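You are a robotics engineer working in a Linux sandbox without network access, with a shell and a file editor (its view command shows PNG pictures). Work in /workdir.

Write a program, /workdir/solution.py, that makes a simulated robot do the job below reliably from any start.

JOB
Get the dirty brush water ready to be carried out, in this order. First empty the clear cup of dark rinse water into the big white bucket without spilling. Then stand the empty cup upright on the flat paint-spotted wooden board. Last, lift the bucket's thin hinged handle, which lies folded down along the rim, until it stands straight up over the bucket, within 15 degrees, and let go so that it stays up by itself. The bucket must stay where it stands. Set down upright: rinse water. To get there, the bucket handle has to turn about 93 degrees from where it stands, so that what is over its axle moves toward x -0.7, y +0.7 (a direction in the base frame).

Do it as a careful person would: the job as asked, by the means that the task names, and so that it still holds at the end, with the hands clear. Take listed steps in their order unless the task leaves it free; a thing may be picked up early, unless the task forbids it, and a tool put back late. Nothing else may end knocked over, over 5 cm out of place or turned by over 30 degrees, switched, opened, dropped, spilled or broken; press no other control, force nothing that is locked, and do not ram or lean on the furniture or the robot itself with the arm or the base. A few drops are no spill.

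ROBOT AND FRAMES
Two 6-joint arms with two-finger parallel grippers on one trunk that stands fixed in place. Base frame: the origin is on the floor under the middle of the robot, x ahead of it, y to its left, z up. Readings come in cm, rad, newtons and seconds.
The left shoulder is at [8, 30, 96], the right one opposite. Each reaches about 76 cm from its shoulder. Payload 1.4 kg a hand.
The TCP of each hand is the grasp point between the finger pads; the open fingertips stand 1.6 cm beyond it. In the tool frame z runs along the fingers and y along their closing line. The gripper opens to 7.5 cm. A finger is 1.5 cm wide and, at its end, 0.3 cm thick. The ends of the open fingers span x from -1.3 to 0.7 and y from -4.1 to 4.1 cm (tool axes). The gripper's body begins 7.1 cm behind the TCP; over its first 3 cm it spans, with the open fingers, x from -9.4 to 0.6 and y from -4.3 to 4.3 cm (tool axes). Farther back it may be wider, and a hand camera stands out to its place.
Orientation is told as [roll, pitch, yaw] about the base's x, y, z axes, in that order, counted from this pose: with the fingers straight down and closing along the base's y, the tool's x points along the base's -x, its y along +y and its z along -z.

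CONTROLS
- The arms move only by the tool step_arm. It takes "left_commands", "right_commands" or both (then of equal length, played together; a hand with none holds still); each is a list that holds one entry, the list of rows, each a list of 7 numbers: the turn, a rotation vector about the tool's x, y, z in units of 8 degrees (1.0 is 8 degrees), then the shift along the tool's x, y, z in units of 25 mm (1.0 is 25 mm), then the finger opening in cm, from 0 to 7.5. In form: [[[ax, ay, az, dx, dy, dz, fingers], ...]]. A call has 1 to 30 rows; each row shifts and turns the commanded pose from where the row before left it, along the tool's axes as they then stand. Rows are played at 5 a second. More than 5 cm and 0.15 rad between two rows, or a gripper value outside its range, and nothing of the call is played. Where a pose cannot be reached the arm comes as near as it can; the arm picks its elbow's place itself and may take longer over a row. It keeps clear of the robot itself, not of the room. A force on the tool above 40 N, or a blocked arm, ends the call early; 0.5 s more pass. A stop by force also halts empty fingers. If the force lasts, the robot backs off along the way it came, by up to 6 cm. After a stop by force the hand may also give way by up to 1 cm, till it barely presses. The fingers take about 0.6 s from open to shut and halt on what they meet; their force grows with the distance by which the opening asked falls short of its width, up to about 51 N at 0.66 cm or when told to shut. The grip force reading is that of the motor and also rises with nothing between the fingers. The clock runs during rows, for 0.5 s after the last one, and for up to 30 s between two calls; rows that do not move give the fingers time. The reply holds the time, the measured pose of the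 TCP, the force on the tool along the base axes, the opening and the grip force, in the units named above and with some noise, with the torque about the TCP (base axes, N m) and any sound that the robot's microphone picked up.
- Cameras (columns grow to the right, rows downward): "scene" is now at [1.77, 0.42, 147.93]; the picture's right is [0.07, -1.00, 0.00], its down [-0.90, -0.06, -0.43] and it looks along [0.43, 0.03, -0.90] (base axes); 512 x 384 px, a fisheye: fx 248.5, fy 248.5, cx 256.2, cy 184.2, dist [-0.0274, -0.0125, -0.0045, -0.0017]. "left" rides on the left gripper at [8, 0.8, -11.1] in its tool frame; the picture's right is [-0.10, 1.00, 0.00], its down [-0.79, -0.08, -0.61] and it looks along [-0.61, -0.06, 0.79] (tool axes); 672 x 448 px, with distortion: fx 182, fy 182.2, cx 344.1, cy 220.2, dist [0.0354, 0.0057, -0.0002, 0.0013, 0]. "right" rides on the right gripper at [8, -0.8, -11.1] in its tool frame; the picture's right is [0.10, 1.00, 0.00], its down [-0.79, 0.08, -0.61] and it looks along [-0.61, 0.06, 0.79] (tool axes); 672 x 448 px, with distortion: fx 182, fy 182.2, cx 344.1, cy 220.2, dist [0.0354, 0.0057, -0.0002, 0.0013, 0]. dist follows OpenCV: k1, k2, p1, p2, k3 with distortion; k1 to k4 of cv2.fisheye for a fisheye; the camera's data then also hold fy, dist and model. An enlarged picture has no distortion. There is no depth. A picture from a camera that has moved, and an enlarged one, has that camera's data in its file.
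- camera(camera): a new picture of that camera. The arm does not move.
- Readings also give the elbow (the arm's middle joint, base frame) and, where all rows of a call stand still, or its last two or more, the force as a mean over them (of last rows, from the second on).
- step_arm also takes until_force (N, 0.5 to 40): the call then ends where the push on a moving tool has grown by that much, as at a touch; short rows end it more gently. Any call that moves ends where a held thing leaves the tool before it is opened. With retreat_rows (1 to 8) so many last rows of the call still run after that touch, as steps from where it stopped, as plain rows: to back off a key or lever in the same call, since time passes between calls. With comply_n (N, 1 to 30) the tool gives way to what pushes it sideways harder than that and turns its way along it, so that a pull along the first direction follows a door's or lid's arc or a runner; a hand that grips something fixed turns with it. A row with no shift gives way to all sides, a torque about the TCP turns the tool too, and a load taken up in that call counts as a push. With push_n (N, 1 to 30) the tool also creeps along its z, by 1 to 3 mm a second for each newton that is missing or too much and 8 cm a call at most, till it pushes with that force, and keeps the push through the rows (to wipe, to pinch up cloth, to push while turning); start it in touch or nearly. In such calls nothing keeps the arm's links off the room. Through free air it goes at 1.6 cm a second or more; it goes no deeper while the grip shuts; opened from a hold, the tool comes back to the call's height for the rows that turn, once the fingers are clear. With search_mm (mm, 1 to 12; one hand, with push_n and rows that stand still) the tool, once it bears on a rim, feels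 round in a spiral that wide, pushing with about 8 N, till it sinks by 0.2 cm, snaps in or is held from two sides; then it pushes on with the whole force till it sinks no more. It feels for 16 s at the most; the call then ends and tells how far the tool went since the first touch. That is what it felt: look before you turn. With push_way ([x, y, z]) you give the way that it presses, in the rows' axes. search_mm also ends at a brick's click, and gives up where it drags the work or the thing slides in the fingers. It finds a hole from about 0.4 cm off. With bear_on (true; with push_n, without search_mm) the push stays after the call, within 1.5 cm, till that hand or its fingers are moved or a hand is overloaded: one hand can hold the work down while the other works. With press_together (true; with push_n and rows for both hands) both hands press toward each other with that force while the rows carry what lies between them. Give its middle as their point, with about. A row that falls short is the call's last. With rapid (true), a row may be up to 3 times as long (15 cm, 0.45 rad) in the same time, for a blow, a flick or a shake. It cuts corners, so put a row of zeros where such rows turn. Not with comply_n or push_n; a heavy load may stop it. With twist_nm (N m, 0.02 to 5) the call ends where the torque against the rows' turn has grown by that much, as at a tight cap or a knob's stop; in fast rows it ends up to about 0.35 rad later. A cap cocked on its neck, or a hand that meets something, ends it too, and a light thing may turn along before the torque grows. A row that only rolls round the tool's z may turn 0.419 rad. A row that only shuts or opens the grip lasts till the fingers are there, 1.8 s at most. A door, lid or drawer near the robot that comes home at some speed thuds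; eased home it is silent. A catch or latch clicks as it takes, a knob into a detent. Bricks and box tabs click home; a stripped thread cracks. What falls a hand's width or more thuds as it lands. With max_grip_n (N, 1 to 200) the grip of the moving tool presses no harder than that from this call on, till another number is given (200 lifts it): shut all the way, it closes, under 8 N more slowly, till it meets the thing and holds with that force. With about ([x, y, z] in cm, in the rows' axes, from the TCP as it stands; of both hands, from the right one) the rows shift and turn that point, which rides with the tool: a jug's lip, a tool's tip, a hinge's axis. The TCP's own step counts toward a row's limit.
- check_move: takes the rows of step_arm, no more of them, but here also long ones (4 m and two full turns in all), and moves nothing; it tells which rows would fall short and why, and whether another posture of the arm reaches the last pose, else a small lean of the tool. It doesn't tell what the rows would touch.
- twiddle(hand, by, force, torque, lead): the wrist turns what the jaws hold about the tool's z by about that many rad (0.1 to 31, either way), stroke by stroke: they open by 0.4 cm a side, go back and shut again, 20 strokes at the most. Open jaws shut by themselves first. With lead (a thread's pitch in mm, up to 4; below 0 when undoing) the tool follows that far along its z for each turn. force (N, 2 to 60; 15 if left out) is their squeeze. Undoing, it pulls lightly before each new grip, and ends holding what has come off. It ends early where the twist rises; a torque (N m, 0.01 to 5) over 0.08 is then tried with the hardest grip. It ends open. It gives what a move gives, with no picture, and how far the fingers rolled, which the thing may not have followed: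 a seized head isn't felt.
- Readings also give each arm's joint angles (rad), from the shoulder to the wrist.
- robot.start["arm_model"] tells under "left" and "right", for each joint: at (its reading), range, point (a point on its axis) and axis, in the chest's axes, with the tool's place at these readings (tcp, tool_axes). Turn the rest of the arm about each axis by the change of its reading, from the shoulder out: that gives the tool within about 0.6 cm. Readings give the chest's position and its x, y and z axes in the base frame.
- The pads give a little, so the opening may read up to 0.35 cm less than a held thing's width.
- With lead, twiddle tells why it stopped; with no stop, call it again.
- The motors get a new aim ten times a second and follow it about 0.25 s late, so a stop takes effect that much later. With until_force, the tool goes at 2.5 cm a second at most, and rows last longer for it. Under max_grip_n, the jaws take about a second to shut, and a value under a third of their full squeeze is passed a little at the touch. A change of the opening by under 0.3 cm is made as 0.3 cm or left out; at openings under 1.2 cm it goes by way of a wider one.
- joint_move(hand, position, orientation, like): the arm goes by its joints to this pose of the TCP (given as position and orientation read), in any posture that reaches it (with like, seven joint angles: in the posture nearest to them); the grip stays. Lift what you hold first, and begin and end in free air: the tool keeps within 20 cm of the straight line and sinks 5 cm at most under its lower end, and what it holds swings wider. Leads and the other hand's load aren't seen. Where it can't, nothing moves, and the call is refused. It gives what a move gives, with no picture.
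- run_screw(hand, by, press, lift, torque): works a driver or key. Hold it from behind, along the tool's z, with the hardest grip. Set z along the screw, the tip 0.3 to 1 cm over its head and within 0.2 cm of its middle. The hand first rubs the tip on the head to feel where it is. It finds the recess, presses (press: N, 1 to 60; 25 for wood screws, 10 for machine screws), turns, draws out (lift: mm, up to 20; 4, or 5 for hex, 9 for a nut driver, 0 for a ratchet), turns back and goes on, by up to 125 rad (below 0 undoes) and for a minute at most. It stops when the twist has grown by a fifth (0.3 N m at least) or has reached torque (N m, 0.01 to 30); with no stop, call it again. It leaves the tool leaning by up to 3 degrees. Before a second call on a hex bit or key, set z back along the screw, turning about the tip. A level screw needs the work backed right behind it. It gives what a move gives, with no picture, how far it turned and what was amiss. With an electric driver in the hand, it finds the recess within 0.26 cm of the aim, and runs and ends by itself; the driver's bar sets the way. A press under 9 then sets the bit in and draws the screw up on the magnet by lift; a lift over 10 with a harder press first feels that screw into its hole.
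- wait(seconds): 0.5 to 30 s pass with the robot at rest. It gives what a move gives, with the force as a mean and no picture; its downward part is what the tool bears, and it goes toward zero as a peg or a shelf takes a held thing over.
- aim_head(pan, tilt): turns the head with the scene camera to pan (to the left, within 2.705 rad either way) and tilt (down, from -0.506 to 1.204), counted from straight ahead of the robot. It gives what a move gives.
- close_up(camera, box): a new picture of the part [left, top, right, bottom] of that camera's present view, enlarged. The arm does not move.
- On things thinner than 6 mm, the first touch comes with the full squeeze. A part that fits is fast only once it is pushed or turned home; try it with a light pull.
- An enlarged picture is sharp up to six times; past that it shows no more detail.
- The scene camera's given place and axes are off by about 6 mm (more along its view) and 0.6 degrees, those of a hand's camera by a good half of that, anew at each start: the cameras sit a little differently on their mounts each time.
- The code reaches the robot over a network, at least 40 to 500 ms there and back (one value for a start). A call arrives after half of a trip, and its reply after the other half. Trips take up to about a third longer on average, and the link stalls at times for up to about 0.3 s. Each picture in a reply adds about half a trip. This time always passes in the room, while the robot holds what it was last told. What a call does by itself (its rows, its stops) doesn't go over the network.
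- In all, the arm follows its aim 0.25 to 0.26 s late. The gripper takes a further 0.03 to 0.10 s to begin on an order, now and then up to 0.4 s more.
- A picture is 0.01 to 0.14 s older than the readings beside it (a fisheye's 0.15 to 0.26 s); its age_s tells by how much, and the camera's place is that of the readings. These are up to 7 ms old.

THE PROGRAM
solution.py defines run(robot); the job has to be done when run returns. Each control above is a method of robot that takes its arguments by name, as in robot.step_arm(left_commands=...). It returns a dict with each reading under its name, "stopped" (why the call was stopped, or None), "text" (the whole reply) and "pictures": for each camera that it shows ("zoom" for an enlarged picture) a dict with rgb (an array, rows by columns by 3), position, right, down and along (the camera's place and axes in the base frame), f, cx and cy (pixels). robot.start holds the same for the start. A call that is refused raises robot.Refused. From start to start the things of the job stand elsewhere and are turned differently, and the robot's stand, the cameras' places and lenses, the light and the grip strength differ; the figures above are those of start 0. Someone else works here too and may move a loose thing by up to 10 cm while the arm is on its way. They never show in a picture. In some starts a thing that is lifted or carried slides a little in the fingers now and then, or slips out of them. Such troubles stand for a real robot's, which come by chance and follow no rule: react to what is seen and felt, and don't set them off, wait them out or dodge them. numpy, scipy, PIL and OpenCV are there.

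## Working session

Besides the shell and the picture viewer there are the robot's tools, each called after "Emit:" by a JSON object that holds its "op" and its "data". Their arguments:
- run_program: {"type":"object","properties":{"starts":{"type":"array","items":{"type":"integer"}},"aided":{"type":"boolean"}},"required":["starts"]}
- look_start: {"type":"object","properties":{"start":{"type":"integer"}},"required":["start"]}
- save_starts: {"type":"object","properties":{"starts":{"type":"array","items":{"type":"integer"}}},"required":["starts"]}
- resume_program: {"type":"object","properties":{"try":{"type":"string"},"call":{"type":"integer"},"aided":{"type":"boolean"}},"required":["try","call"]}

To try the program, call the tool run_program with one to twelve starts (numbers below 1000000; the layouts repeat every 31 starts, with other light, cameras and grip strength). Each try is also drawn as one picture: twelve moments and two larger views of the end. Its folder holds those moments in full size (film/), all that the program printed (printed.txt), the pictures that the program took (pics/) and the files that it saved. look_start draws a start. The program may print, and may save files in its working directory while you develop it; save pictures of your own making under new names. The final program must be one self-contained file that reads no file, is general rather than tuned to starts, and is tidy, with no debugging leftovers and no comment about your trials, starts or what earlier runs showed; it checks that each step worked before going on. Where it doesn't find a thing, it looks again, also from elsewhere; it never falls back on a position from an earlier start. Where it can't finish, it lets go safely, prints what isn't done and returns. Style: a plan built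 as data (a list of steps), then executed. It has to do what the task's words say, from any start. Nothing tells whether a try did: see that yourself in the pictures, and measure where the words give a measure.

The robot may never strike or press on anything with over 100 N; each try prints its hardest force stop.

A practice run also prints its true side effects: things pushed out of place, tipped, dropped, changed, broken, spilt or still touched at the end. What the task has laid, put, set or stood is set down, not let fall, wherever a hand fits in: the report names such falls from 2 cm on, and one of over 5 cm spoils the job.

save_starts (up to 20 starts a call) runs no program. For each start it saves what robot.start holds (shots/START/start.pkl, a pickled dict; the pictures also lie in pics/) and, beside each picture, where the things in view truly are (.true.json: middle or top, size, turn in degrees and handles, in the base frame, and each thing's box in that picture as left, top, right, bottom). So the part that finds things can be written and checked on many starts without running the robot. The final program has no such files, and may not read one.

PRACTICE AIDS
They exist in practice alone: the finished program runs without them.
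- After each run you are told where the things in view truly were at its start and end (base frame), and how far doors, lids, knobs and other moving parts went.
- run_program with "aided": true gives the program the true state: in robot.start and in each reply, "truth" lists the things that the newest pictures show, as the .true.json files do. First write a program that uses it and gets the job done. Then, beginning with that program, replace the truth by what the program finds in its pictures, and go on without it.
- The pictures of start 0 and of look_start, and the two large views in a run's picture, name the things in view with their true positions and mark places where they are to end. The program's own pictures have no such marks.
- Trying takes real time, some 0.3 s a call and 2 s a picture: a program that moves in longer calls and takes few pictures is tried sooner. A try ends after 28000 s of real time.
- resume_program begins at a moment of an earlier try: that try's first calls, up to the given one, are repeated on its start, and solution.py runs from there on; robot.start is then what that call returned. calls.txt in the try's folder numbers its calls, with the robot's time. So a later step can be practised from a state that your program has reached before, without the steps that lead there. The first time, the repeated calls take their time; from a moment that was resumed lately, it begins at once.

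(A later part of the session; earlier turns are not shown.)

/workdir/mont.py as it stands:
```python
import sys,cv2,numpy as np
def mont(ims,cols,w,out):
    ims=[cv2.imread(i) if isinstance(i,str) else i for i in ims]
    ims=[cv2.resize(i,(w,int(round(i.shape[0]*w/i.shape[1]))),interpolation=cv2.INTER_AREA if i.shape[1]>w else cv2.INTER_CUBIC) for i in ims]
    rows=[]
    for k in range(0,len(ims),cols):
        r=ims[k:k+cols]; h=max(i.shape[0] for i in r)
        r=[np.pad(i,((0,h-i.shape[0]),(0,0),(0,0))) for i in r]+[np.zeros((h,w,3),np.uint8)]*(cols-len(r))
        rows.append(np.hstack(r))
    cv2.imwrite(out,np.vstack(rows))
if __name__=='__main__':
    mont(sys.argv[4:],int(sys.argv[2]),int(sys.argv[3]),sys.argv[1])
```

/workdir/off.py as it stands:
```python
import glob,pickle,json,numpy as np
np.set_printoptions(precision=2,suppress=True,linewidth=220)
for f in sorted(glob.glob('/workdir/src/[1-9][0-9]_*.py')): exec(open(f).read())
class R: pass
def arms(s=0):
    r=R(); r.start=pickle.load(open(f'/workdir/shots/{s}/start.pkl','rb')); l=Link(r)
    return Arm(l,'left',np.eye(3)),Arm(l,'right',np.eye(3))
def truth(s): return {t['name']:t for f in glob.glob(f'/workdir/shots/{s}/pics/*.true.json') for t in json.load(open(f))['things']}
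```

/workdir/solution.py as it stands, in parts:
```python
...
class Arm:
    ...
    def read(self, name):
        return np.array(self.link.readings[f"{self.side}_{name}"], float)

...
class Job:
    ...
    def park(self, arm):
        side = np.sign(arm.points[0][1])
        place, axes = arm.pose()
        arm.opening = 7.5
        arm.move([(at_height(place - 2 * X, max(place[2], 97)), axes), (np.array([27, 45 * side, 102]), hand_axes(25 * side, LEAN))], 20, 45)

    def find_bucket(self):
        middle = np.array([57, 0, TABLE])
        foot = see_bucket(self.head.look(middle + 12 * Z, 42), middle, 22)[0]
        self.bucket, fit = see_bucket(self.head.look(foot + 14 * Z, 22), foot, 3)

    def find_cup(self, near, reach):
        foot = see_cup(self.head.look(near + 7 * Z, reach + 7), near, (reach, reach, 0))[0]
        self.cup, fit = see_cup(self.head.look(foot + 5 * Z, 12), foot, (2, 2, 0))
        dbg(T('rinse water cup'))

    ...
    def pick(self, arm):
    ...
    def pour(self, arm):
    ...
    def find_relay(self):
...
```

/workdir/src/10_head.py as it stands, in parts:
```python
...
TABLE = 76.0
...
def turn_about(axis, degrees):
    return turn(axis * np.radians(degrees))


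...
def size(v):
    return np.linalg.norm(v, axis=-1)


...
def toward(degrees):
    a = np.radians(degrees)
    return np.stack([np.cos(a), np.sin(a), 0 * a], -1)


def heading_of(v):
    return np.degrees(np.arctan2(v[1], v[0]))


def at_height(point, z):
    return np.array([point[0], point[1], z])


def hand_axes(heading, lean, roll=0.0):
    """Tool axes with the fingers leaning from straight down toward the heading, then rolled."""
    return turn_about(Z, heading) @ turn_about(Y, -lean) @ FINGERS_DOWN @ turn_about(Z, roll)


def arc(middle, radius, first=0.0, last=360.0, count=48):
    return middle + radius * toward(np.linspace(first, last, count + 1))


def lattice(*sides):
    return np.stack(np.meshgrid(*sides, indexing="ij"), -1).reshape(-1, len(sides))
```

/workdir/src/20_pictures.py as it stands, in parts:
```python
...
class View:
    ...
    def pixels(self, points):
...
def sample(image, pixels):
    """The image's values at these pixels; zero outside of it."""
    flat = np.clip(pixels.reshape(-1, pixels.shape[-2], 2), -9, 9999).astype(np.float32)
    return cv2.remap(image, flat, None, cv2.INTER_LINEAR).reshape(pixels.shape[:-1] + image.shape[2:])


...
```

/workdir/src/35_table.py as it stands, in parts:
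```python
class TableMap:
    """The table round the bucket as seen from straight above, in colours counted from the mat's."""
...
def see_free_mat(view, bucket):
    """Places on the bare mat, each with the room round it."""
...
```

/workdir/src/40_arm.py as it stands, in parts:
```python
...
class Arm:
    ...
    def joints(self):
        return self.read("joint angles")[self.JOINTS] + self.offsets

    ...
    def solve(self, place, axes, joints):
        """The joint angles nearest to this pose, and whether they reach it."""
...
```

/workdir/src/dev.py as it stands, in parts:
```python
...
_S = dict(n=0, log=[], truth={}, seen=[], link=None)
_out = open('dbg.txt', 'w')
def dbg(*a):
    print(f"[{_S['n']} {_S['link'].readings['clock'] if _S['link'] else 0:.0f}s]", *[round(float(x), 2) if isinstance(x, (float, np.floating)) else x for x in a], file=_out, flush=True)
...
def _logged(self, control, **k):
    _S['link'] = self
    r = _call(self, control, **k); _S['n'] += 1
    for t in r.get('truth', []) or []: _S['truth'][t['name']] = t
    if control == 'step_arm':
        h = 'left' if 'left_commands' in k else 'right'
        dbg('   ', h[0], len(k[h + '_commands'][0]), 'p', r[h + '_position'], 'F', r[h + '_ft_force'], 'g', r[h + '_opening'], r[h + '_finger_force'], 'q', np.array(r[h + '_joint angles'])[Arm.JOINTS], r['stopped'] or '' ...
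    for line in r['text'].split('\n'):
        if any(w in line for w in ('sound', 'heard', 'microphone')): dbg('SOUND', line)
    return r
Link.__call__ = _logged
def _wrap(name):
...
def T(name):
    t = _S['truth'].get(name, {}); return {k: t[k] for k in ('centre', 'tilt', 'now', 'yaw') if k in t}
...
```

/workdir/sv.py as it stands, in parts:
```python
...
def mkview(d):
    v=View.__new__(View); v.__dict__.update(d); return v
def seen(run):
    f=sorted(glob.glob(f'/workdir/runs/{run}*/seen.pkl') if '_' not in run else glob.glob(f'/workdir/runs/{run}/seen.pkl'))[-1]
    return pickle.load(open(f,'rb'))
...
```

```bash
cd /workdir; cat runs/010_start0/dbg.txt | sed 's/ q \[.*\] */ /' | sed "s/'//g" | cut -c1-200
```

```text
[4 6s]     r 11 p [27.06, -45.09, 101.98] F [1.1, -0.3, 2.6] g 7.49 0.0 
[5 8s]     l 11 p [26.95, 44.84, 101.96] F [2.2, 0.8, 4.1] g 7.49 0.0 
[6 8s] see_bucket [59.75  2.28 76.  ] 0.65
[7 8s] see_bucket [60.    2.27 76.  ] 0.53
[7 8s] {centre: [60.0, 2.0, 89.2], tilt: 0, yaw: 45.0}
[8 8s] see_board [56.   28.27 76.6 ]
[8 8s] {centre: [56.0, 28.0, 76.3], tilt: 0, yaw: 0.0}
[8 8s] relay [ 48.   -14.73  76.  ] [-12. -17.   0.]
[9 8s] see_cup [ 54.69 -31.39  76.  ] 0.49
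[10 8s] see_cup [ 54.66 -31.46  76.  ] 0.45
[10 8s] {centre: [54.4, -31.5, 81.0], tilt: 0, yaw: -99.0}
[10 8s] heading -1.75
[11 12s]     r 8 p [43.07, -31.0, 96.04] F [-4.6, 0.0, -1.5] g 7.49 0.0 
[12 12s] offsets right [-0.   -0.01 -0.01 -2.99  0.11  1.75]
[14 12s] mount [ 0.16 -0.09 -0.14] 
[15 12s] see_cup [ 55.93 -31.35  76.02] 0.5
[15 12s] {centre: [54.4, -31.5, 81.0], tilt: 0, yaw: -99.0}
[16 15s]     r 7 p [46.53, -31.14, 87.68] F [0.2, -1.1, 4.0] g 7.49 0.1 
[17 16s]     r 1 p [46.49, -31.16, 87.2] F [-0.1, 0.4, 3.6] g 7.49 0.1 
[18 17s]     r 1 p [46.12, -31.06, 86.86] F [0.2, -0.3, 2.1] g 7.49 0.1 
[19 17s] mount [ 0.15 -0.09 -0.14] 
[19 17s] see_cup [ 55.83 -31.37  76.  ] 0.53
[19 17s]    shift [-0.11 -0.02 -0.02] {centre: [54.4, -31.5, 81.0], tilt: 0, yaw: -99.0}
[20 19s]     r 6 p [49.19, -31.29, 80.49] F [-2.6, 0.2, 3.5] g 7.49 0.1 
[21 20s]     r 1 p [49.66, -31.3, 80.8] F [-2.5, -0.7, 1.1] g 7.49 0.0 
[22 20s] mount [ 0.17 -0.1  -0.13] 
[22 20s] see_cup [ 56.48 -31.43  75.74] 0.33
[22 20s]    shift [ 0.54 -0.04 -0.28] {centre: [54.4, -31.5, 81.0], tilt: 0, yaw: -99.0}
[23 21s]     r 4 p [54.82, -31.6, 80.18] F [-4.2, 0.0, 1.7] g 7.49 0.1 
[24 21s] mount [ 0.16 -0.07 -0.14] 
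[24 21s] see_cup [ 55.53 -31.57  76.02] 0.34
[24 21s]    shift [-0.4  -0.17  0.  ] {centre: [54.4, -31.5, 81.0], tilt: 0, yaw: -99.0}
[25 23s]     r 2 p [54.84, -31.59, 80.17] F [-3.8, 0.9, 1.9] g 6.59 16.6 
[26 25s]     r 4 p [53.39, -31.43, 81.72] F [4.8, -0.2, -5.5] g 6.59 16.0 
[27 25s] see_cup [ 55.88 -31.32  76.9 ] 0.33
[27 25s] {centre: [53.0, -31.4, 82.4], tilt: 2, yaw: -99.0}
[28 29s]     r 17 p [46.5, -22.51, 111.86] F [-5.4, -1.0, -6.8] g 6.59 15.8 
[28 29s] {centre: [46.0, -22.2, 112.5], tilt: 1, yaw: -91.0}
[30 32s]     r 14 p [55.49, -1.39, 111.68] F [1.3, 0.1, -0.1] g 6.59 15.7 
[31 33s]     r 13 p [55.59, -1.19, 113.36] F [-3.0, -3.4, -1.2] g 6.59 15.6 
[33 33s] {centre: [55.3, -0.5, 113.7], tilt: 2, yaw: -90.0}
[34 34s]     r 18 p [55.74, -0.92, 113.19] F [-2.0, -1.4, -0.9] g 6.59 15.6 
[36 34s] {centre: [55.4, -0.2, 112.8], tilt: 1, yaw: -91.0}
[37 41s]     r 26 p [59.43, 9.8, 111.31] F [5.2, 2.9, 1.4] g 6.41 17.6 
[39 41s] {centre: [58.4, 10.1, 112.1], tilt: 89, yaw: -165.0}
[40 44s]     r 7 p [59.22, 7.77, 113.07] F [-3.4, -1.1, 1.1] g 6.41 17.0 
[42 44s] {centre: [57.9, 7.9, 114.0], tilt: 109, yaw: 115.0}
[44 50s]     r 22 p [58.8, 9.6, 111.26] F [0.4, -0.7, 0.3] g 6.41 17.3 
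[45 50s] {centre: [58.4, 10.1, 113.3], tilt: 42, yaw: -94.0}
[45 50s] heading 19.95
[46 55s]     r 21 p [38.75, -18.2, 87.1] F [-0.5, -0.4, 3.1] g 6.41 17.3 
[47 57s]     r 5 p [46.67, -15.47, 83.71] F [-3.9, -1.4, 2.4] g 6.41 16.6 
[48 57s] offsets right [-0.   -0.01 -0.01 -2.94  0.3   1.8 ]
[49 57s] see_cup [ 46.32 -16.31  81.2 ] 0.22
[49 57s] {centre: [46.2, -15.3, 84.4], tilt: 1, yaw: -77.0}
[50 59s]     r 3 p [47.24, -15.1, 81.79] F [0.1, 0.2, 2.3] g 6.41 16.9 
[51 60s]     r 1 p [47.23, -15.1, 81.27] F [0.4, 0.0, 3.4] g 6.41 17.0 
[52 60s] sank 0.52 [ 48.   -14.77  82.22] {centre: [46.8, -15.1, 82.1], tilt: 1, yaw: -77.0}
[53 61s]     r 1 p [47.18, -15.19, 80.77] F [-0.2, 1.1, 2.6] g 6.41 16.9 
[54 61s] sank 0.5 [ 47.94 -14.86  81.72] {centre: [46.7, -15.1, 81.6], tilt: 1, yaw: -77.0}
[55 62s]     r 1 p [47.17, -15.12, 80.23] F [0.0, 0.3, 3.3] g 6.41 17.3 
[56 62s] sank 0.54 [ 47.94 -14.79  81.18] {centre: [46.7, -15.1, 81.0], tilt: 1, yaw: -77.0}
[57 63s]     r 1 p [47.46, -15.02, 80.21] F [-1.2, -0.8, 3.3] g 6.41 16.9 
[58 63s] sank 0.01 [ 48.21 -14.7   81.18] {centre: [47.0, -15.0, 81.1], tilt: 2, yaw: -77.0}
[59 64s]     r 1 p [47.68, -14.91, 80.19] F [-1.5, -1.7, 4.0] g 6.41 16.9 
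[60 64s] sank 0.01 [ 48.41 -14.59  81.17] {centre: [47.1, -15.0, 81.0], tilt: 1, yaw: -77.0}
[61 65s]     r 1 p [47.98, -14.8, 80.11] F [-1.2, -0.6, 4.7] g 6.41 16.8 
[62 65s] sank 0.06 [ 48.69 -14.49  81.11] {centre: [47.3, -14.9, 81.0], tilt: 0, yaw: -77.0}
[63 66s]     r 2 p [47.56, -14.95, 79.33] F [-0.4, -1.2, 3.1] g 7.49 0.1 
[64 66s] {centre: [47.3, -14.9, 81.0], tilt: 0, yaw: -77.0}
[65 68s]     r 6 p [41.49, -17.15, 79.78] F [3.7, 1.5, -5.8] g 7.49 0.1 
[66 70s]     r 6 p [36.48, -19.0, 94.73] F [-0.1, -0.2, -4.3] g 7.49 0.0 
[67 70s] see_cup [ 48.72 -14.49  75.99] 0.43
[67 70s] {centre: [47.3, -14.9, 81.0], tilt: 0, yaw: -77.0}
[68 73s]     r 7 p [29.82, -15.55, 109.92] F [0.0, 1.8, -0.6] g 7.49 0.0 
[69 75s]     r 9 p [25.77, -44.56, 101.35] F [0.8, 0.7, 3.0] g 7.49 0.1 
[70 75s] see_cup [ 47.48 -14.68  76.  ] 0.49
[71 75s] see_cup [ 47.48 -14.67  76.  ] 0.52
[71 75s] {centre: [47.3, -14.9, 81.0], tilt: 0, yaw: -77.0}
[71 75s] heading -39.13
[72 80s]     l 19 p [39.22, -7.22, 96.21] F [-3.6, 5.8, -1.6] g 7.49 0.1 
[73 80s] offsets left [-0.    0.01  0.01  2.85  0.92 -0.05]
[75 80s] mount [ 0.11  0.31 -0.01] 
[76 80s] see_cup [ 46.66 -15.43  76.43] 0.49
[76 80s] {centre: [47.3, -14.9, 81.0], tilt: 0, yaw: -77.0}
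[77 83s]     l 6 p [39.96, -10.7, 89.41] F [-2.5, 5.2, 2.3] g 7.49 0.0 
[78 83s] mount [ 0.06  0.3  -0.04] 
[78 83s] see_cup [ 46.62 -15.47  76.61] 0.39
[78 83s]    shift [ 0.   -0.05  0.17] {centre: [47.3, -14.9, 81.0], tilt: 0, yaw: -77.0}
[79 85s]     l 6 p [42.23, -12.98, 82.88] F [-3.7, 2.9, 1.8] g 7.49 0.0 
[80 86s]     l 1 p [42.65, -12.99, 83.21] F [-3.1, 2.6, 1.9] g 7.49 0.0 
[81 87s]     l 1 p [42.67, -12.96, 83.09] F [-1.3, 0.5, 1.5] g 7.49 0.0 
[82 87s] mount [ 0.04  0.29 -0.05] 
[82 87s] see_cup [ 46.63 -15.18  76.75] 0.25
[82 87s]    shift [-0.19  0.23  0.31] {centre: [47.3, -14.9, 81.0], tilt: 0, yaw: -77.0}
[83 89s]     l 4 p [46.86, -15.84, 82.38] F [-4.4, 5.5, 2.8] g 7.49 0.0 
[84 89s] mount [ 0.1   0.32 -0.02] 
[84 89s] see_cup [ 46.6  -15.08  76.73] 0.3
[84 89s]    shift [-0.27  0.06  0.29] {centre: [47.3, -14.9, 81.0], tilt: 0, yaw: -77.0}
[85 90s]     l 2 p [46.9, -15.82, 82.38] F [-3.5, 3.1, 1.8] g 6.59 16.4 
[86 92s]     l 4 p [46.19, -15.18, 84.48] F [3.3, -4.1, -3.1] g 6.59 16.5 
[87 92s] see_cup [ 46.78 -15.28  78.47] 0.31
[87 92s] {centre: [46.7, -14.1, 83.0], tilt: 1, yaw: -77.0}
[87 92s] heading -2.01
[88 93s]     l 1 p [45.88, -14.93, 86.04] F [0.7, -0.2, -3.2] g 6.59 16.5 
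[89 98s]     l 22 p [56.1, 28.0, 87.39] F [-3.7, -0.7, 1.4] g 6.41 17.9 
[90 98s] offsets left [-0.01  0.01  0.01  2.65  0.86  0.13]
[91 98s] see_cup [57.48 28.05 82.8 ] 0.32
[91 98s] {centre: [56.2, 27.8, 86.4], tilt: 1, yaw: -39.0}
[92 100s]     l 4 p [56.34, 27.95, 83.74] F [-2.0, -0.1, 2.1] g 6.41 17.0 
[93 101s]     l 1 p [56.38, 27.87, 83.27] F [-0.8, -0.4, 1.7] g 6.41 17.3 
[94 101s] sank 0.47 [55.68 28.15 82.38] {centre: [56.5, 27.8, 82.3], tilt: 1, yaw: -40.0}
[95 102s]     l 1 p [56.41, 27.82, 82.8] F [-2.4, 0.1, 2.2] g 6.41 17.3 
[96 102s] sank 0.47 [55.7  28.1  81.91] {centre: [56.5, 27.8, 81.9], tilt: 1, yaw: -40.0}
[97 103s]     l 1 p [56.55, 27.85, 82.57] F [-1.3, 1.3, 3.0] g 6.41 17.1 
[98 103s] sank 0.24 [55.85 28.13 81.67] {centre: [56.7, 27.8, 81.6], tilt: 1, yaw: -40.0}
[99 104s]     l 1 p [56.81, 27.84, 82.52] F [-4.3, 0.4, 4.8] g 6.41 17.7 
[100 104s] sank 0.06 [56.13 28.12 81.61] {centre: [56.9, 27.8, 81.6], tilt: 1, yaw: -40.0}
[101 105s]     l 1 p [57.01, 27.86, 82.53] F [-3.1, 0.1, 5.1] g 6.41 17.1 
[102 105s] sank -0.0 [56.34 28.14 81.61] {centre: [57.0, 27.8, 81.6], tilt: 1, yaw: -40.0}
[103 106s]     l 1 p [57.31, 27.88, 82.55] F [-3.3, 0.3, 1.8] g 6.41 17.1 
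[104 106s] sank -0.01 [56.66 28.15 81.62] {centre: [57.2, 27.7, 81.6], tilt: 1, yaw: -39.0}
[105 108s]     l 2 p [57.47, 27.79, 82.86] F [0.7, 1.0, -0.7] g 7.49 0.2 
[106 108s] {centre: [57.3, 27.7, 81.6], tilt: 0, yaw: -39.0}
[107 110s]     l 6 p [50.52, 28.16, 81.47] F [3.8, 0.1, -2.2] g 7.49 0.0 
[108 112s]     l 6 p [45.36, 28.32, 97.64] F [0.8, -0.4, -2.5] g 7.49 0.0 
[109 112s] see_cup [56.62 28.16 76.96] 0.43
[109 112s] {centre: [57.3, 27.7, 81.6], tilt: 0, yaw: -39.0}
[110 114s]     l 7 p [27.72, 45.29, 102.64] F [2.6, -0.4, -1.5] g 7.49 0.0 
[111 114s] see_cup [57.45 28.03 76.6 ] 0.44
[112 114s] see_cup [57.47 28.02 76.6 ] 0.44
[112 114s] {centre: [57.3, 27.7, 81.6], tilt: 0, yaw: -39.0}
[113 114s] see_bucket [67.08 11.23 76.  ] 0.63
[114 114s] see_bucket [67.35 11.28 76.  ] 0.51
[115 120s]     r 19 p [65.81, -7.5, 101.51] F [-8.1, -3.3, 1.3] g 7.49 0.1 
[116 120s]     r 1 p [66.29, -7.55, 101.39] F [-6.6, -1.4, -0.2] g 7.49 0.0 
[117 120s] mount [ 0.15 -0.12 -0.14] 
[117 120s] see_bucket_side [67.4  11.1  75.01] 0.41
[117 120s] 17.5 lower corner [  0.02 -17.37  23.92] 17.37 {centre: [68.2, -2.2, 99.8], now: 93.0} {centre: [67.3, 11.0, 89.2], tilt: 0, yaw: 4.0}
[118 122s]     r 2 p [66.49, -5.88, 100.63] F [-6.2, -2.0, 0.3] g 7.49 0.0 
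[119 122s]     r 1 p [66.49, -5.8, 100.42] F [-5.3, -3.2, 1.0] g 7.49 0.1 
[120 122s] mount [ 0.12 -0.09 -0.16] 
[120 122s] see_bucket_side [67.39 11.12 75.88] 0.46
[120 122s] 15.5 lower corner [  0.23 -15.64  22.09] 15.64 {centre: [68.2, -2.2, 99.8], now: 93.0} {centre: [67.3, 11.0, 89.2], tilt: 0, yaw: 4.0}
[121 124s]     r 2 p [66.38, -4.15, 100.78] F [-5.0, -2.9, 0.0] g 7.49 0.1 
[122 125s]     r 1 p [66.4, -4.19, 100.75] F [-1.7, -1.0, -0.2] g 7.49 0.0 
[123 126s]     r 1 p [66.45, -4.23, 100.71] F [-0.2, -0.1, -2.2] g 7.49 0.1 
[124 126s]     r 1 p [66.42, -4.36, 100.99] F [-3.0, -1.1, -3.7] g 7.49 0.1 
[125 126s] mount [ 0.06 -0.12 -0.19] 
[125 126s] see_bucket_side [67.39 11.01 75.84] 0.51
[125 126s] 14.05 lower corner [  0.19 -14.09  22.69] 14.1 {centre: [68.2, -2.2, 99.8], now: 93.0} {centre: [67.3, 11.0, 89.2], tilt: 0, yaw: 4.0}
[126 131s]     r 2 p [66.37, -4.32, 100.86] F [-0.2, 0.4, -0.3] g 2.02 7.2 
[127 131s] shut lower corner [  0.16 -14.05  25.27] 14.05 {centre: [68.2, -2.2, 101.6], now: 85.3} {centre: [67.3, 11.0, 89.2], tilt: 0, yaw: 4.0}
[128 133s]     r 2 p [66.38, -4.32, 100.87] F [0.1, -0.8, -0.1] g 2.02 7.6 
[129 134s]     r 5 p [66.09, -4.74, 101.47] F [8.9, 2.7, -2.5] g 2.05 9.6 
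[130 134s] back lower corner [ -0.19 -14.46  25.8 ] 14.46 {centre: [67.8, -2.4, 102.1], now: 83.1} {centre: [67.2, 10.8, 89.2], tilt: 0, yaw: 2.0}
```

View /workdir/runs/010_start0/film.png

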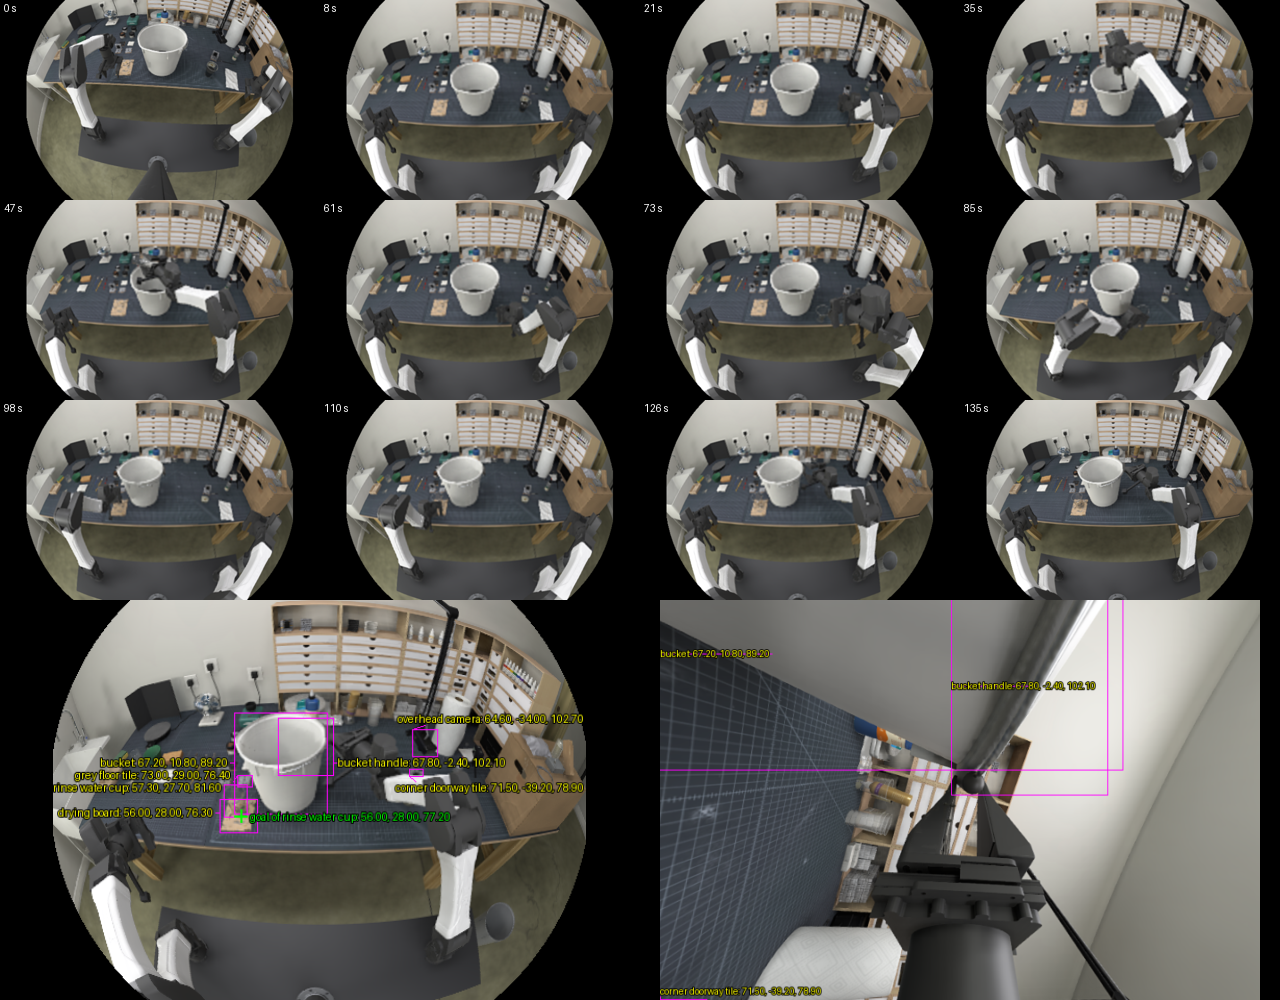

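```bash
cd /workdir; sed -n '29,38p' runs/010_start0/calls.txt | cut -c1-500; cat runs/010_start0/printed.txt | head; ls runs/010_start0/pics | grep png | tr '\n' ' '
```

```text
29 29.2 s close_up
30 32.1 s step_arm
31 33.2 s step_arm
32 33.4 s close_up
33 33.5 s close_up
34 34.5 s step_arm
35 34.6 s close_up
36 34.8 s close_up
37 41.2 s step_arm
38 41.4 s close_up
000_left.png 000_right.png 000_scene.png 003_scene.png 007_zoom.png 008_zoom.png 009_zoom.png 010_zoom.png 011_zoom.png 013_right.png 014_right.png 015_zoom.png 016_zoom.png 021_zoom.png 024_zoom.png 027_zoom.png 030_zoom.png 033_zoom.png 036_zoom.png 037_zoom.png 040_zoom.png 041_zoom.png 044_zoom.png 045_zoom.png 047_zoom.png 048_zoom.png 052_zoom.png 056_right.png 057_zoom.png 060_zoom.png 063_zoom.png 065_zoom.png 067_zoom.png 069_zoom.png 071_zoom.png 074_zoom.png 077_zoom.png 081_zoom.png 082_zoom.png 085_left.png 086_left.png 087_zoom.png 088_zoom.png 090_zoom.png 095_zoom.png 097_zoom.png 101_zoom.png 105_left.png 106_zoom.png 109_zoom.png 111_zoom.png 113_zoom.png 116_zoom.png 118_zoom.png 120_zoom.png 122_zoom.png 126_zoom.png 128_zoom.png 129_zoom.png 130_zoom.png 131_zoom.png 135_zoom.png 138_zoom.png 144_zoom.png 146_zoom.png 150_zoom.png 151_zoom.png 
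```

```bash
cd /workdir; cat > t3.py <<'E'
from sv import *
ims=[]
for run in sys.argv[1:]:
  for n,name,d,a,k,r,t in seen(run):
    if name=='see_free_mat':
        v=mkview(d); m=TableMap(v,a[0],TABLE)
        im=sample(v.rgb,v.pixels(m.places))[:,:,::-1]
        g=lambda x:np.dstack([np.clip(x,0,255).astype(np.uint8)]*3)
        ims+=[x[::-1,::-1].copy() for x in (im,g(128+128*m.light),g(128+200*m.warmth),g(cv2.resize(see_free_mat(v,a[0])[1].reshape(52,100),None,fx=4,fy=4)*40))]
mont(ims,2,750,'v/a.png')
E
python3 t3.py 010
```

```text
(no output)
```

View /workdir/v/a.png

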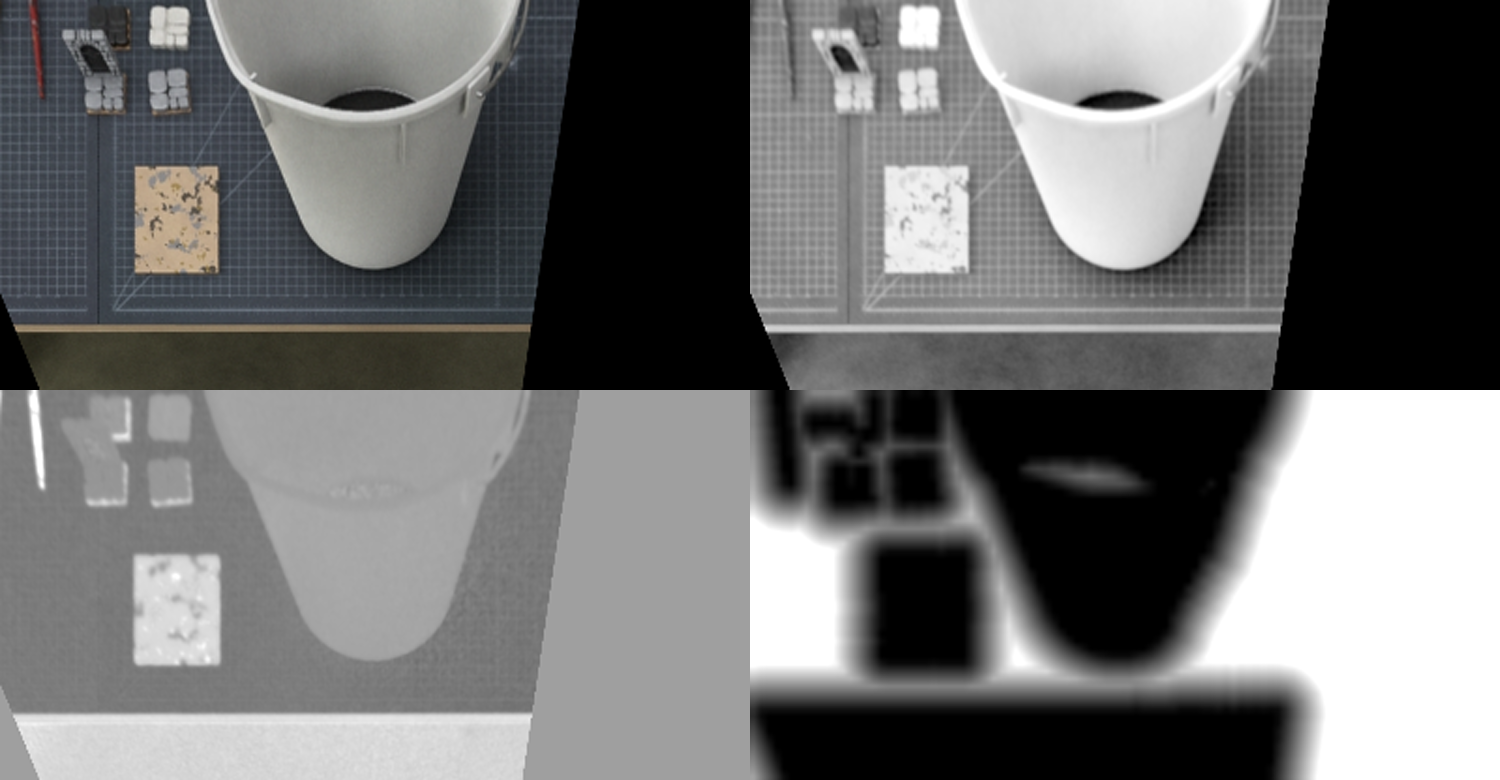

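```bash
cd /workdir; python3 - <<'E'
p='/workdir/src/dev.py'; s=open(p).read()
s=s.replace('''    for line in r['text'].split('\\n'):
        if any(w in line for w in ('sound', 'heard', 'microphone')): dbg('SOUND', line)
''','''    print(_S['n'], control, {a: b for a, b in r.items() if a not in ('pictures', 'truth')}, k, file=_txt, flush=True)
''').replace("_out = open('dbg.txt', 'w')","_out = open('dbg.txt', 'w'); _txt = open('texts.txt', 'w')")
open(p,'w').write(s)
E
cat > src/exp.py <<'E'
def run(robot):
    job = Job(robot)
    job.park(job.right); job.park(job.left)
    job.find_bucket(); dbg(T('bucket'))
    relay = job.find_relay()
    job.find_cup(job.bucket + [-4, -30, 0], 20)
    job.pick(job.right)
    job.pour(job.right)
E
cat src/[1-9][0-9]_*.py src/exp.py src/dev.py > solution.py; cd runs/010_start0/pics; python3 ../../../mont.py /workdir/v/a.png 3 500 030_zoom.png 033_zoom.png 044_zoom.png 047_zoom.png 052_zoom.png 057_zoom.png 041_zoom.png 045_zoom.png 048_zoom.png
```

```text
(no output)
```

Emit:
{"op": "run_program", "data": {"starts": [0], "aided": true}}

```text
start 0: the program ran to its end; ended at 50 s after 45 calls; force stops 0; side effects: rinse cup tipped; rinse cup is still touched; picture: runs/011_start0/film.png
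truly, at the start (base frame, cm): rinse water cup middle [54.4, -31.5, 81.0], turned -99.0 degrees; bucket middle [60.0, 2.0, 89.2], turned 45.0 degrees; drying board middle [56.0, 28.0, 76.3], turned 0.0 degrees; bucket handle middle [69.4, -7.4, 99.8], turned to 93.0 degrees (shut 93.0, open -93.0); used paper towel middle [52.5, -51.0, 76.4], its own corners [[61.8, -47.1, 76.9], [45.2, -44.5, 76.0], [43.3, -55.1, 76.4], [59.8, -57.6, 76.3]], 100% lying open; grey floor tile middle [73.0, 29.0, 76.4], turned -85.0 degrees; single doorway tile middle [73.0, 37.5, 78.9], turned -90.0 degrees; coiled steel cable middle [50.3, -82.0, 105.7]; palette lid middle [62.9, -35.3, 76.9], turned -90.0 degrees; fine paint brush middle [68.8, -51.0, 76.3], turned 86.0 degrees; overhead camera middle [64.6, -34.0, 102.7], turned to -35.0 degrees (shut -35.0, open 35.0); castle grey paint bottle cap middle [74.5, -59.5, 87.5], turned -150.0 degrees; bare floor tile middle [81.5, 29.0, 76.3], turned -93.0 degrees; castle grey paint bottle middle [74.5, -59.5, 81.2], turned -150.0 degrees; corner doorway tile middle [71.5, -39.2, 78.9], turned 160.0 degrees; primed floor tile middle [81.5, 37.0, 76.4], turned -89.0 degrees
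truly, at the end (base frame, cm): rinse water cup middle [58.0, 10.2, 111.8], turned -95.0 degrees; bucket middle [60.0, 2.0, 89.2], turned 45.0 degrees; drying board middle [56.0, 28.0, 76.3], turned 0.0 degrees; grey floor tile middle [73.0, 29.0, 76.4], turned -85.0 degrees
truly, parts that move: bucket handle turns from 93 (shut) to -93 (open) degrees: 93 at the start, 93 to 93 on the way, 93 at the end; overhead camera turns from -35 (shut) to 35 (open) degrees: -35 at the start, -35 to -35 on the way, -35 at the end; overhead camera record key slides from 0 (shut) to 2 (open) mm: -0 at the start, -0 to -0 on the way, -0 at the end
```

View /workdir/v/a.png

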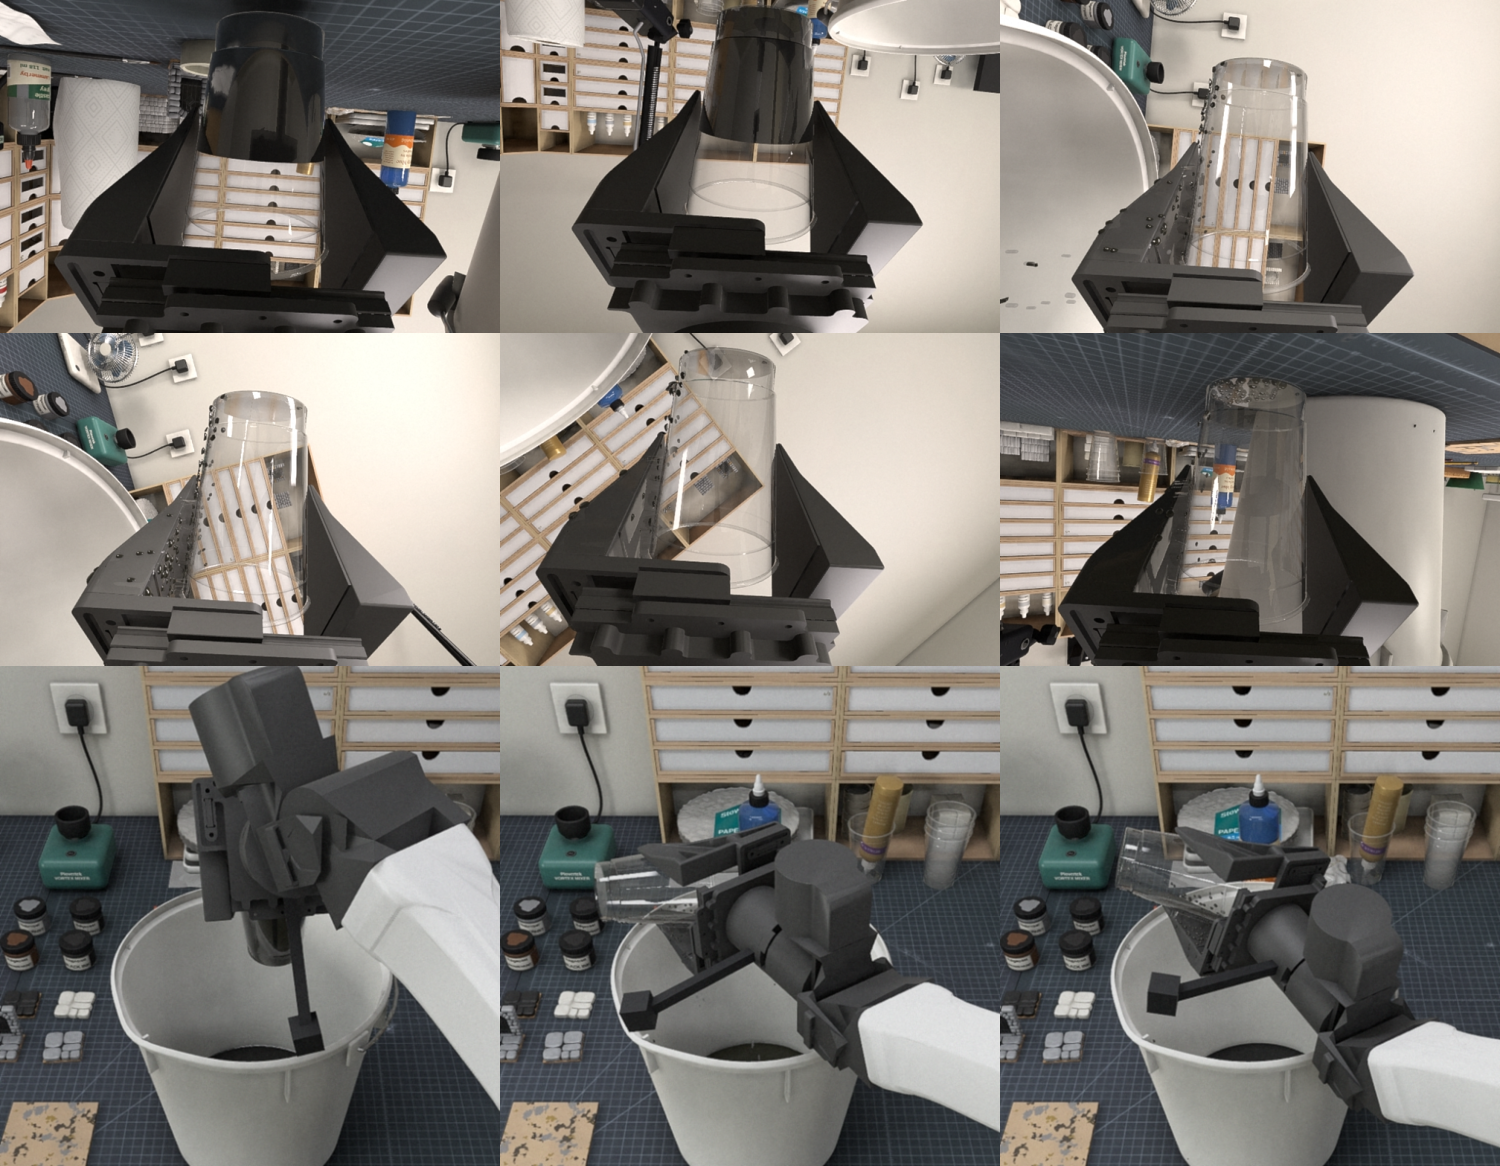

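```bash
cd /workdir; tail -16 runs/011_start0/dbg.txt | cut -c1-200; grep -E '^(31|32) ' runs/011_start0/texts.txt | cut -c1-3500
```

```text
[26 25s]     r 4 p [53.29, -31.54, 81.55] F [3.1, 0.4, -2.5] g 6.48 16.9 q [-0.03  0.51  2.22 -0.54  1.56 -0.04] 
[27 25s] see_cup [ 55.71 -31.35  76.9 ] 0.32
[27 25s] {'centre': [52.9, -31.4, 82.4], 'tilt': 2, 'yaw': -99.0}
[28 29s]     r 17 p [46.22, -22.43, 111.85] F [-2.0, 2.3, -3.4] g 6.48 16.6 q [ 0.23 -0.12  1.68  0.59  1.68  0.02] 
[28 29s] {'centre': [45.8, -22.1, 112.7], 'tilt': 1, 'yaw': -91.0}
[30 32s]     r 14 p [55.19, -0.84, 111.78] F [2.8, 1.6, -0.8] g 6.48 16.3 q [0.65 0.84 0.3  1.09 2.02 0.23] 
[31 33s]     r 13 p [55.21, -0.76, 112.09] F [-1.5, -1.4, -1.7] g 6.48 16.1 q [0.65 0.83 0.31 1.08 2.02 0.23] 
[33 33s] {'centre': [54.9, -0.1, 112.8], 'tilt': 2, 'yaw': -90.0}
[34 35s]     r 18 p [55.36, -0.39, 111.65] F [2.0, 0.8, -0.4] g 6.48 17.0 q [0.65 0.84 0.31 1.07 2.02 0.25] 
[36 35s] {'centre': [55.0, 0.3, 112.3], 'tilt': 1, 'yaw': -91.0}
[37 41s]     r 26 p [58.97, 9.83, 113.53] F [-1.2, -0.3, -0.4] g 6.37 16.6 q [ 0.56  0.62  1.33 -0.39  1.5   1.54] 
[39 41s] {'centre': [57.9, 10.0, 114.4], 'tilt': 91, 'yaw': 179.0}
[40 44s]     r 8 p [58.93, 7.78, 112.86] F [0.9, 1.7, 2.6] g 6.37 16.7 q [ 0.54  0.64  1.52 -0.73  1.5   1.85] 
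[42 44s] {'centre': [57.7, 7.8, 113.7], 'tilt': 109, 'yaw': 117.0}
[44 50s]     r 22 p [58.33, 9.72, 109.62] F [6.0, 4.0, 1.0] g 6.41 17.0 q [0.64 0.96 0.33 0.76 1.72 0.83] 
[45 50s] {'centre': [58.0, 10.2, 112.3], 'tilt': 41, 'yaw': -94.0}
31 step_arm {'stopped': None, 'text': "clock: 33.4\nleft_position: [26.92, 44.83, 101.81]\nleft_orientation: [-0.004, -1.037, 0.437]\nleft_ft_force: [0.7, 0.2, 2.0]\nleft_torque: [-0.08, 0.02, 0.02]\nleft_opening: 7.49\nleft_finger_force: 0.0\nleft_joint angles: [-0.777, -0.815, 0.0, 2.471, 0.476, 1.278, -0.178]\nleft_elbow: [-6.31, 17.9, 114.09]\nright_position: [55.21, -0.76, 112.09]\nright_orientation: [-0.136, -0.986, 0.26]\nright_ft_force: [-1.5, -1.4, -1.7]\nright_torque: [-0.05, -0.05, 0.02]\nright_opening: 6.48\nright_finger_force: 16.1\nright_joint angles: [0.648, 0.834, 0.0, 0.309, 1.08, 2.023, 0.234]\nright_elbow: [23.2, -16.99, 113.7]\nright hand out of reach, approached as far as the arm can: row 1 (row 1: the arm can't take that pose from this posture; short by 1.6 cm and 0.035 rad)\nright joints allow a turn about the tool's z of: [0.175, 0.0]\nchest position: [-0.0, 0.02, 95.99]\nchest axes: [[1.0, 0.0, 0.0], [0.0, 1.0, 0.0], [0.0, 0.0, 1.0]]\nhead pan, tilt: [0.0, 0.848]", 'clock': 33.4, 'left_position': [26.92, 44.83, 101.81], 'left_orientation': [-0.004, -1.037, 0.437], 'left_ft_force': [0.7, 0.2, 2.0], 'left_torque': [-0.08, 0.02, 0.02], 'left_opening': 7.49, 'left_finger_force': 0.0, 'left_joint angles': [-0.777, -0.815, 0.0, 2.471, 0.476, 1.278, -0.178], 'left_elbow': [-6.31, 17.9, 114.09], 'right_position': [55.21, -0.76, 112.09], 'right_orientation': [-0.136, -0.986, 0.26], 'right_ft_force': [-1.5, -1.4, -1.7], 'right_torque': [-0.05, -0.05, 0.02], 'right_opening': 6.48, 'right_finger_force': 16.1, 'right_joint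 angles': [0.648, 0.834, 0.0, 0.309, 1.08, 2.023, 0.234], 'right_elbow': [23.2, -16.99, 113.7], 'right hand out of reach, approached as far as the arm can': "row 1 (row 1: the arm can't take that pose from this posture; short by 1.6 cm and 0.035 rad)", "right joints allow a turn about the tool's z of": [0.175, 0.0], 'chest position': [-0.0, 0.02, 95.99], 'chest axes': [[1.0, 0.0, 0.0], [0.0, 1.0, 0.0], [0.0, 0.0, 1.0]], 'head pan, tilt': [0.0, 0.848]} {'right_commands': [[[-0.12742819306254582, -0.008856441945395295, 0.1909633914411788, -0.2610013835824912, 0.5966690885638297, 0.21348855858692298, 0.0], [-0.11748163720540855, -0.008950098279921555, 0.19373884121448254, -0.20749697495313293, 0.5665862091921633, 0.22117310069304189, 0.0], [-0.11625440822261245, -0.0056527938864522256, 0.1988176536300094, -0.18084303924593031, 0.5595030696098028, 0.23312027106420796, 0.0], [-0.1282132112933754, 0.012321400622477528, 0.22376952802084957, -0.16720305714581113, 0.5690461450017253, 0.26521317977673287, 0.0], [-0.09426635046619888, -0.01710421752198919, 0.18850652148089253, -0.1382407485244513, 0.5233534153546557, 0.24373966619546947, 0.0], [-0.09364919363127032, -0.017335121402716498, 0.18821084011273048, -0.11962052859584016, 0.5215708733895866, 0.24936205408120543, 0.0], [-0.09315757440333079, -0.01752481588343924, 0.18796978937077236, -0.10189837639029589, 0.5195336163271214, 0.25504211845752306, 0.0], [-0.2139517164559036, -0.006212626020176475, 0.36103390312220995, 0.026936179488581957, 0.07734760279903458, -0.017528327227785093, 0.0], [-0.21376656356783771, -0.006210572270412557, 0.36062493889258324, 0.03174323154533318, 0.07608279123762743, -0.015508823975832295, 0.0], [-0.21355047972460214, -0.006224463143371492, 0.3601604155972162, 0.036609802372072134, 0.07438356840895151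, -0.013490779613898631, 0.0], [-0.18547348088928736, -0.044718182911427644, 0.3088331739073132, 0.03569801595558897, 0.019161446883124
32 close_up {'stopped': None, 'text': '1.85 times; it has an f, cx and cy of its own', '1.85 times; it has an f, cx and cy of its own': ''} {'camera': 'right', 'box': [221, 89, 466, 335]}
```

```bash
cd /workdir; cat > t1.py <<'E'
from off import *
L,A=arms()
q0=A.solve(np.array([33,-35,100.]),hand_axes(0,60),A.joints())[0]
P=[np.linspace(a,b,8) for s in (1,-1) for a,b in (([0,3.7*s,1.6],[.6,5.4*s,-7.1]),([0,3.7*s,1.6],[-9.4,5.4*s,-7.1]),([.6,5.4*s,-10],[-9.4,5.4*s,-10]))]
P+=[lattice((6.8,10.8),(-2.8,2.8),(-14,-10)),np.linspace([0,0,-12],[8,0,-12],8)]+[arc(np.array([-4.4,0,z]),3.6,count=12) for z in range(-21,-9,2)]
P=np.vstack(P)
cup=np.vstack([arc(-5*Z,2.6),arc(5*Z,3.8)])@hand_axes(0,60)
def clear(pts,b):
    d=np.c_[size((pts-b)[:,:2]),pts[:,2]]; a=np.array([10.2,76]); e=np.array([13.6,102.5])-a
    t=np.clip((d-a)@e/(e@e),0,1); return size(d-a-t[:,None]*e).min()
for du,obl,z1,far in ((0,25,110,58),(-10,25,110,58),(-15,25,110,58),(-10,30,110,59),(-10,25,109,59)):
  print(du,obl,z1,far)
  for bx,by in ((50,-8),(60,2)):
    b=np.array([bx,by,76.]); az=heading_of(b-A.points[0]); rad=size((b-A.points[0])[:2]); u=az+du; way=toward(u-90)
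    q=q0; o=[]
    for tip in (0,10,20,30,45,60,80,100,110):
        H=turn_about(toward(u),tip); lip=H@(5*Z+3.8*way)
        r=np.interp(tip,(0,45),(rad-8,min(rad-1,far))); z=np.interp(tip,(0,30),(111,z1))
        p=at_height(b+(r-rad)*toward(az)+np.interp(tip,(0,45),(3.8,-1))*way-lip,z); M=H@hand_axes(u-obl,60)
        q,ok=A.solve(p,M,q); o.append([tip,*q,ok,clear(np.vstack([P,cup])@M.T+p,b)])
    o=np.array(o); print(' ',bx,by,'J3',o[:,3],'ok',o[:,7].min(),'J4',o[:,4].max().round(2),'J5',o[[0,-1],5],'J6',o[-2:,6],'clear',o[:,8].round(1))
E
python3 t1.py
```

```text
0 25 110 58
  50 -8 J3 [1.69 1.6  1.54 1.5  1.45 1.54 1.7  1.88 1.97] ok 1.0 J4 0.65 J5 [2.09 0.71] J6 [1.67 1.89] clear [4.6 5.2 5.3 4.9 4.4 4.2 4.8 4.2 3.9]
  60 2 J3 [1.04 0.92 0.84 0.8  0.77 0.94 1.17 1.38 1.48] ok 1.0 J4 0.84 J5 [2.04 0.75] J6 [1.69 1.91] clear [4.6 4.7 4.3 3.8 3.4 3.4 4.3 2.2 0.9]
-10 25 110 58
  50 -8 J3 [1.6  1.52 1.46 1.44 1.41 1.55 1.76 1.97 2.06] ok 1.0 J4 0.73 J5 [2.27 0.92] J6 [1.77 1.96] clear [4.6 5.5 5.8 5.3 4.5 4.3 4.9 4.1 3.8]
  60 2 J3 [0.86 0.73 0.65 0.64 0.68 0.95 1.25 1.49 1.59] ok 1.0 J4 0.95 J5 [2.21 0.96] J6 [1.78 1.97] clear [4.6 4.9 4.8 4.3 3.8 3.8 4.6 2.1 0.5]
-15 25 110 58
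  50 -8 J3 [1.54 1.46 1.41 1.39 1.38 1.54 1.78 2.   2.09] ok 1.0 J4 0.79 J5 [2.35 1.04] J6 [1.81 1.99] clear [4.6 5.7 6.  5.5 4.6 4.4 4.9 4.1 3.7]
  60 2 J3 [0.72 0.56 0.46 0.48 0.59 0.94 1.27 1.53 1.63] ok 1.0 J4 1.07 J5 [2.29 1.07] J6 [1.82 2.  ] clear [4.6 5.1 5.  4.6 4.  4.  4.8 2.1 0.4]
-10 30 110 59
  50 -8 J3 [1.54 1.44 1.38 1.34 1.3  1.45 1.67 1.89 1.99] ok 1.0 J4 0.83 J5 [2.35 0.89] J6 [1.76 1.95] clear [4.6 5.6 5.7 5.3 4.5 4.3 4.9 4.2 3.5]
  60 2 J3 [0.72 0.45 0.3  0.3  0.3  0.63 1.04 1.34 1.46] ok 0.0 J4 1.29 J5 [2.29 0.93] J6 [1.78 1.97] clear [4.6 5.1 5.  4.6 4.  4.  4.8 2.8 1.2]
-10 25 109 59
  50 -8 J3 [1.6  1.54 1.5  1.49 1.46 1.6  1.8  2.   2.08] ok 1.0 J4 0.71 J5 [2.27 0.92] J6 [1.77 1.96] clear [4.6 5.4 5.4 4.6 3.8 3.7 4.1 3.7 3.4]
  60 2 J3 [0.86 0.74 0.67 0.66 0.65 0.93 1.22 1.46 1.56] ok 1.0 J4 0.93 J5 [2.21 0.96] J6 [1.78 1.98] clear [4.6 4.9 4.6 3.9 3.3 3.3 3.9 1.6 1.3]
```

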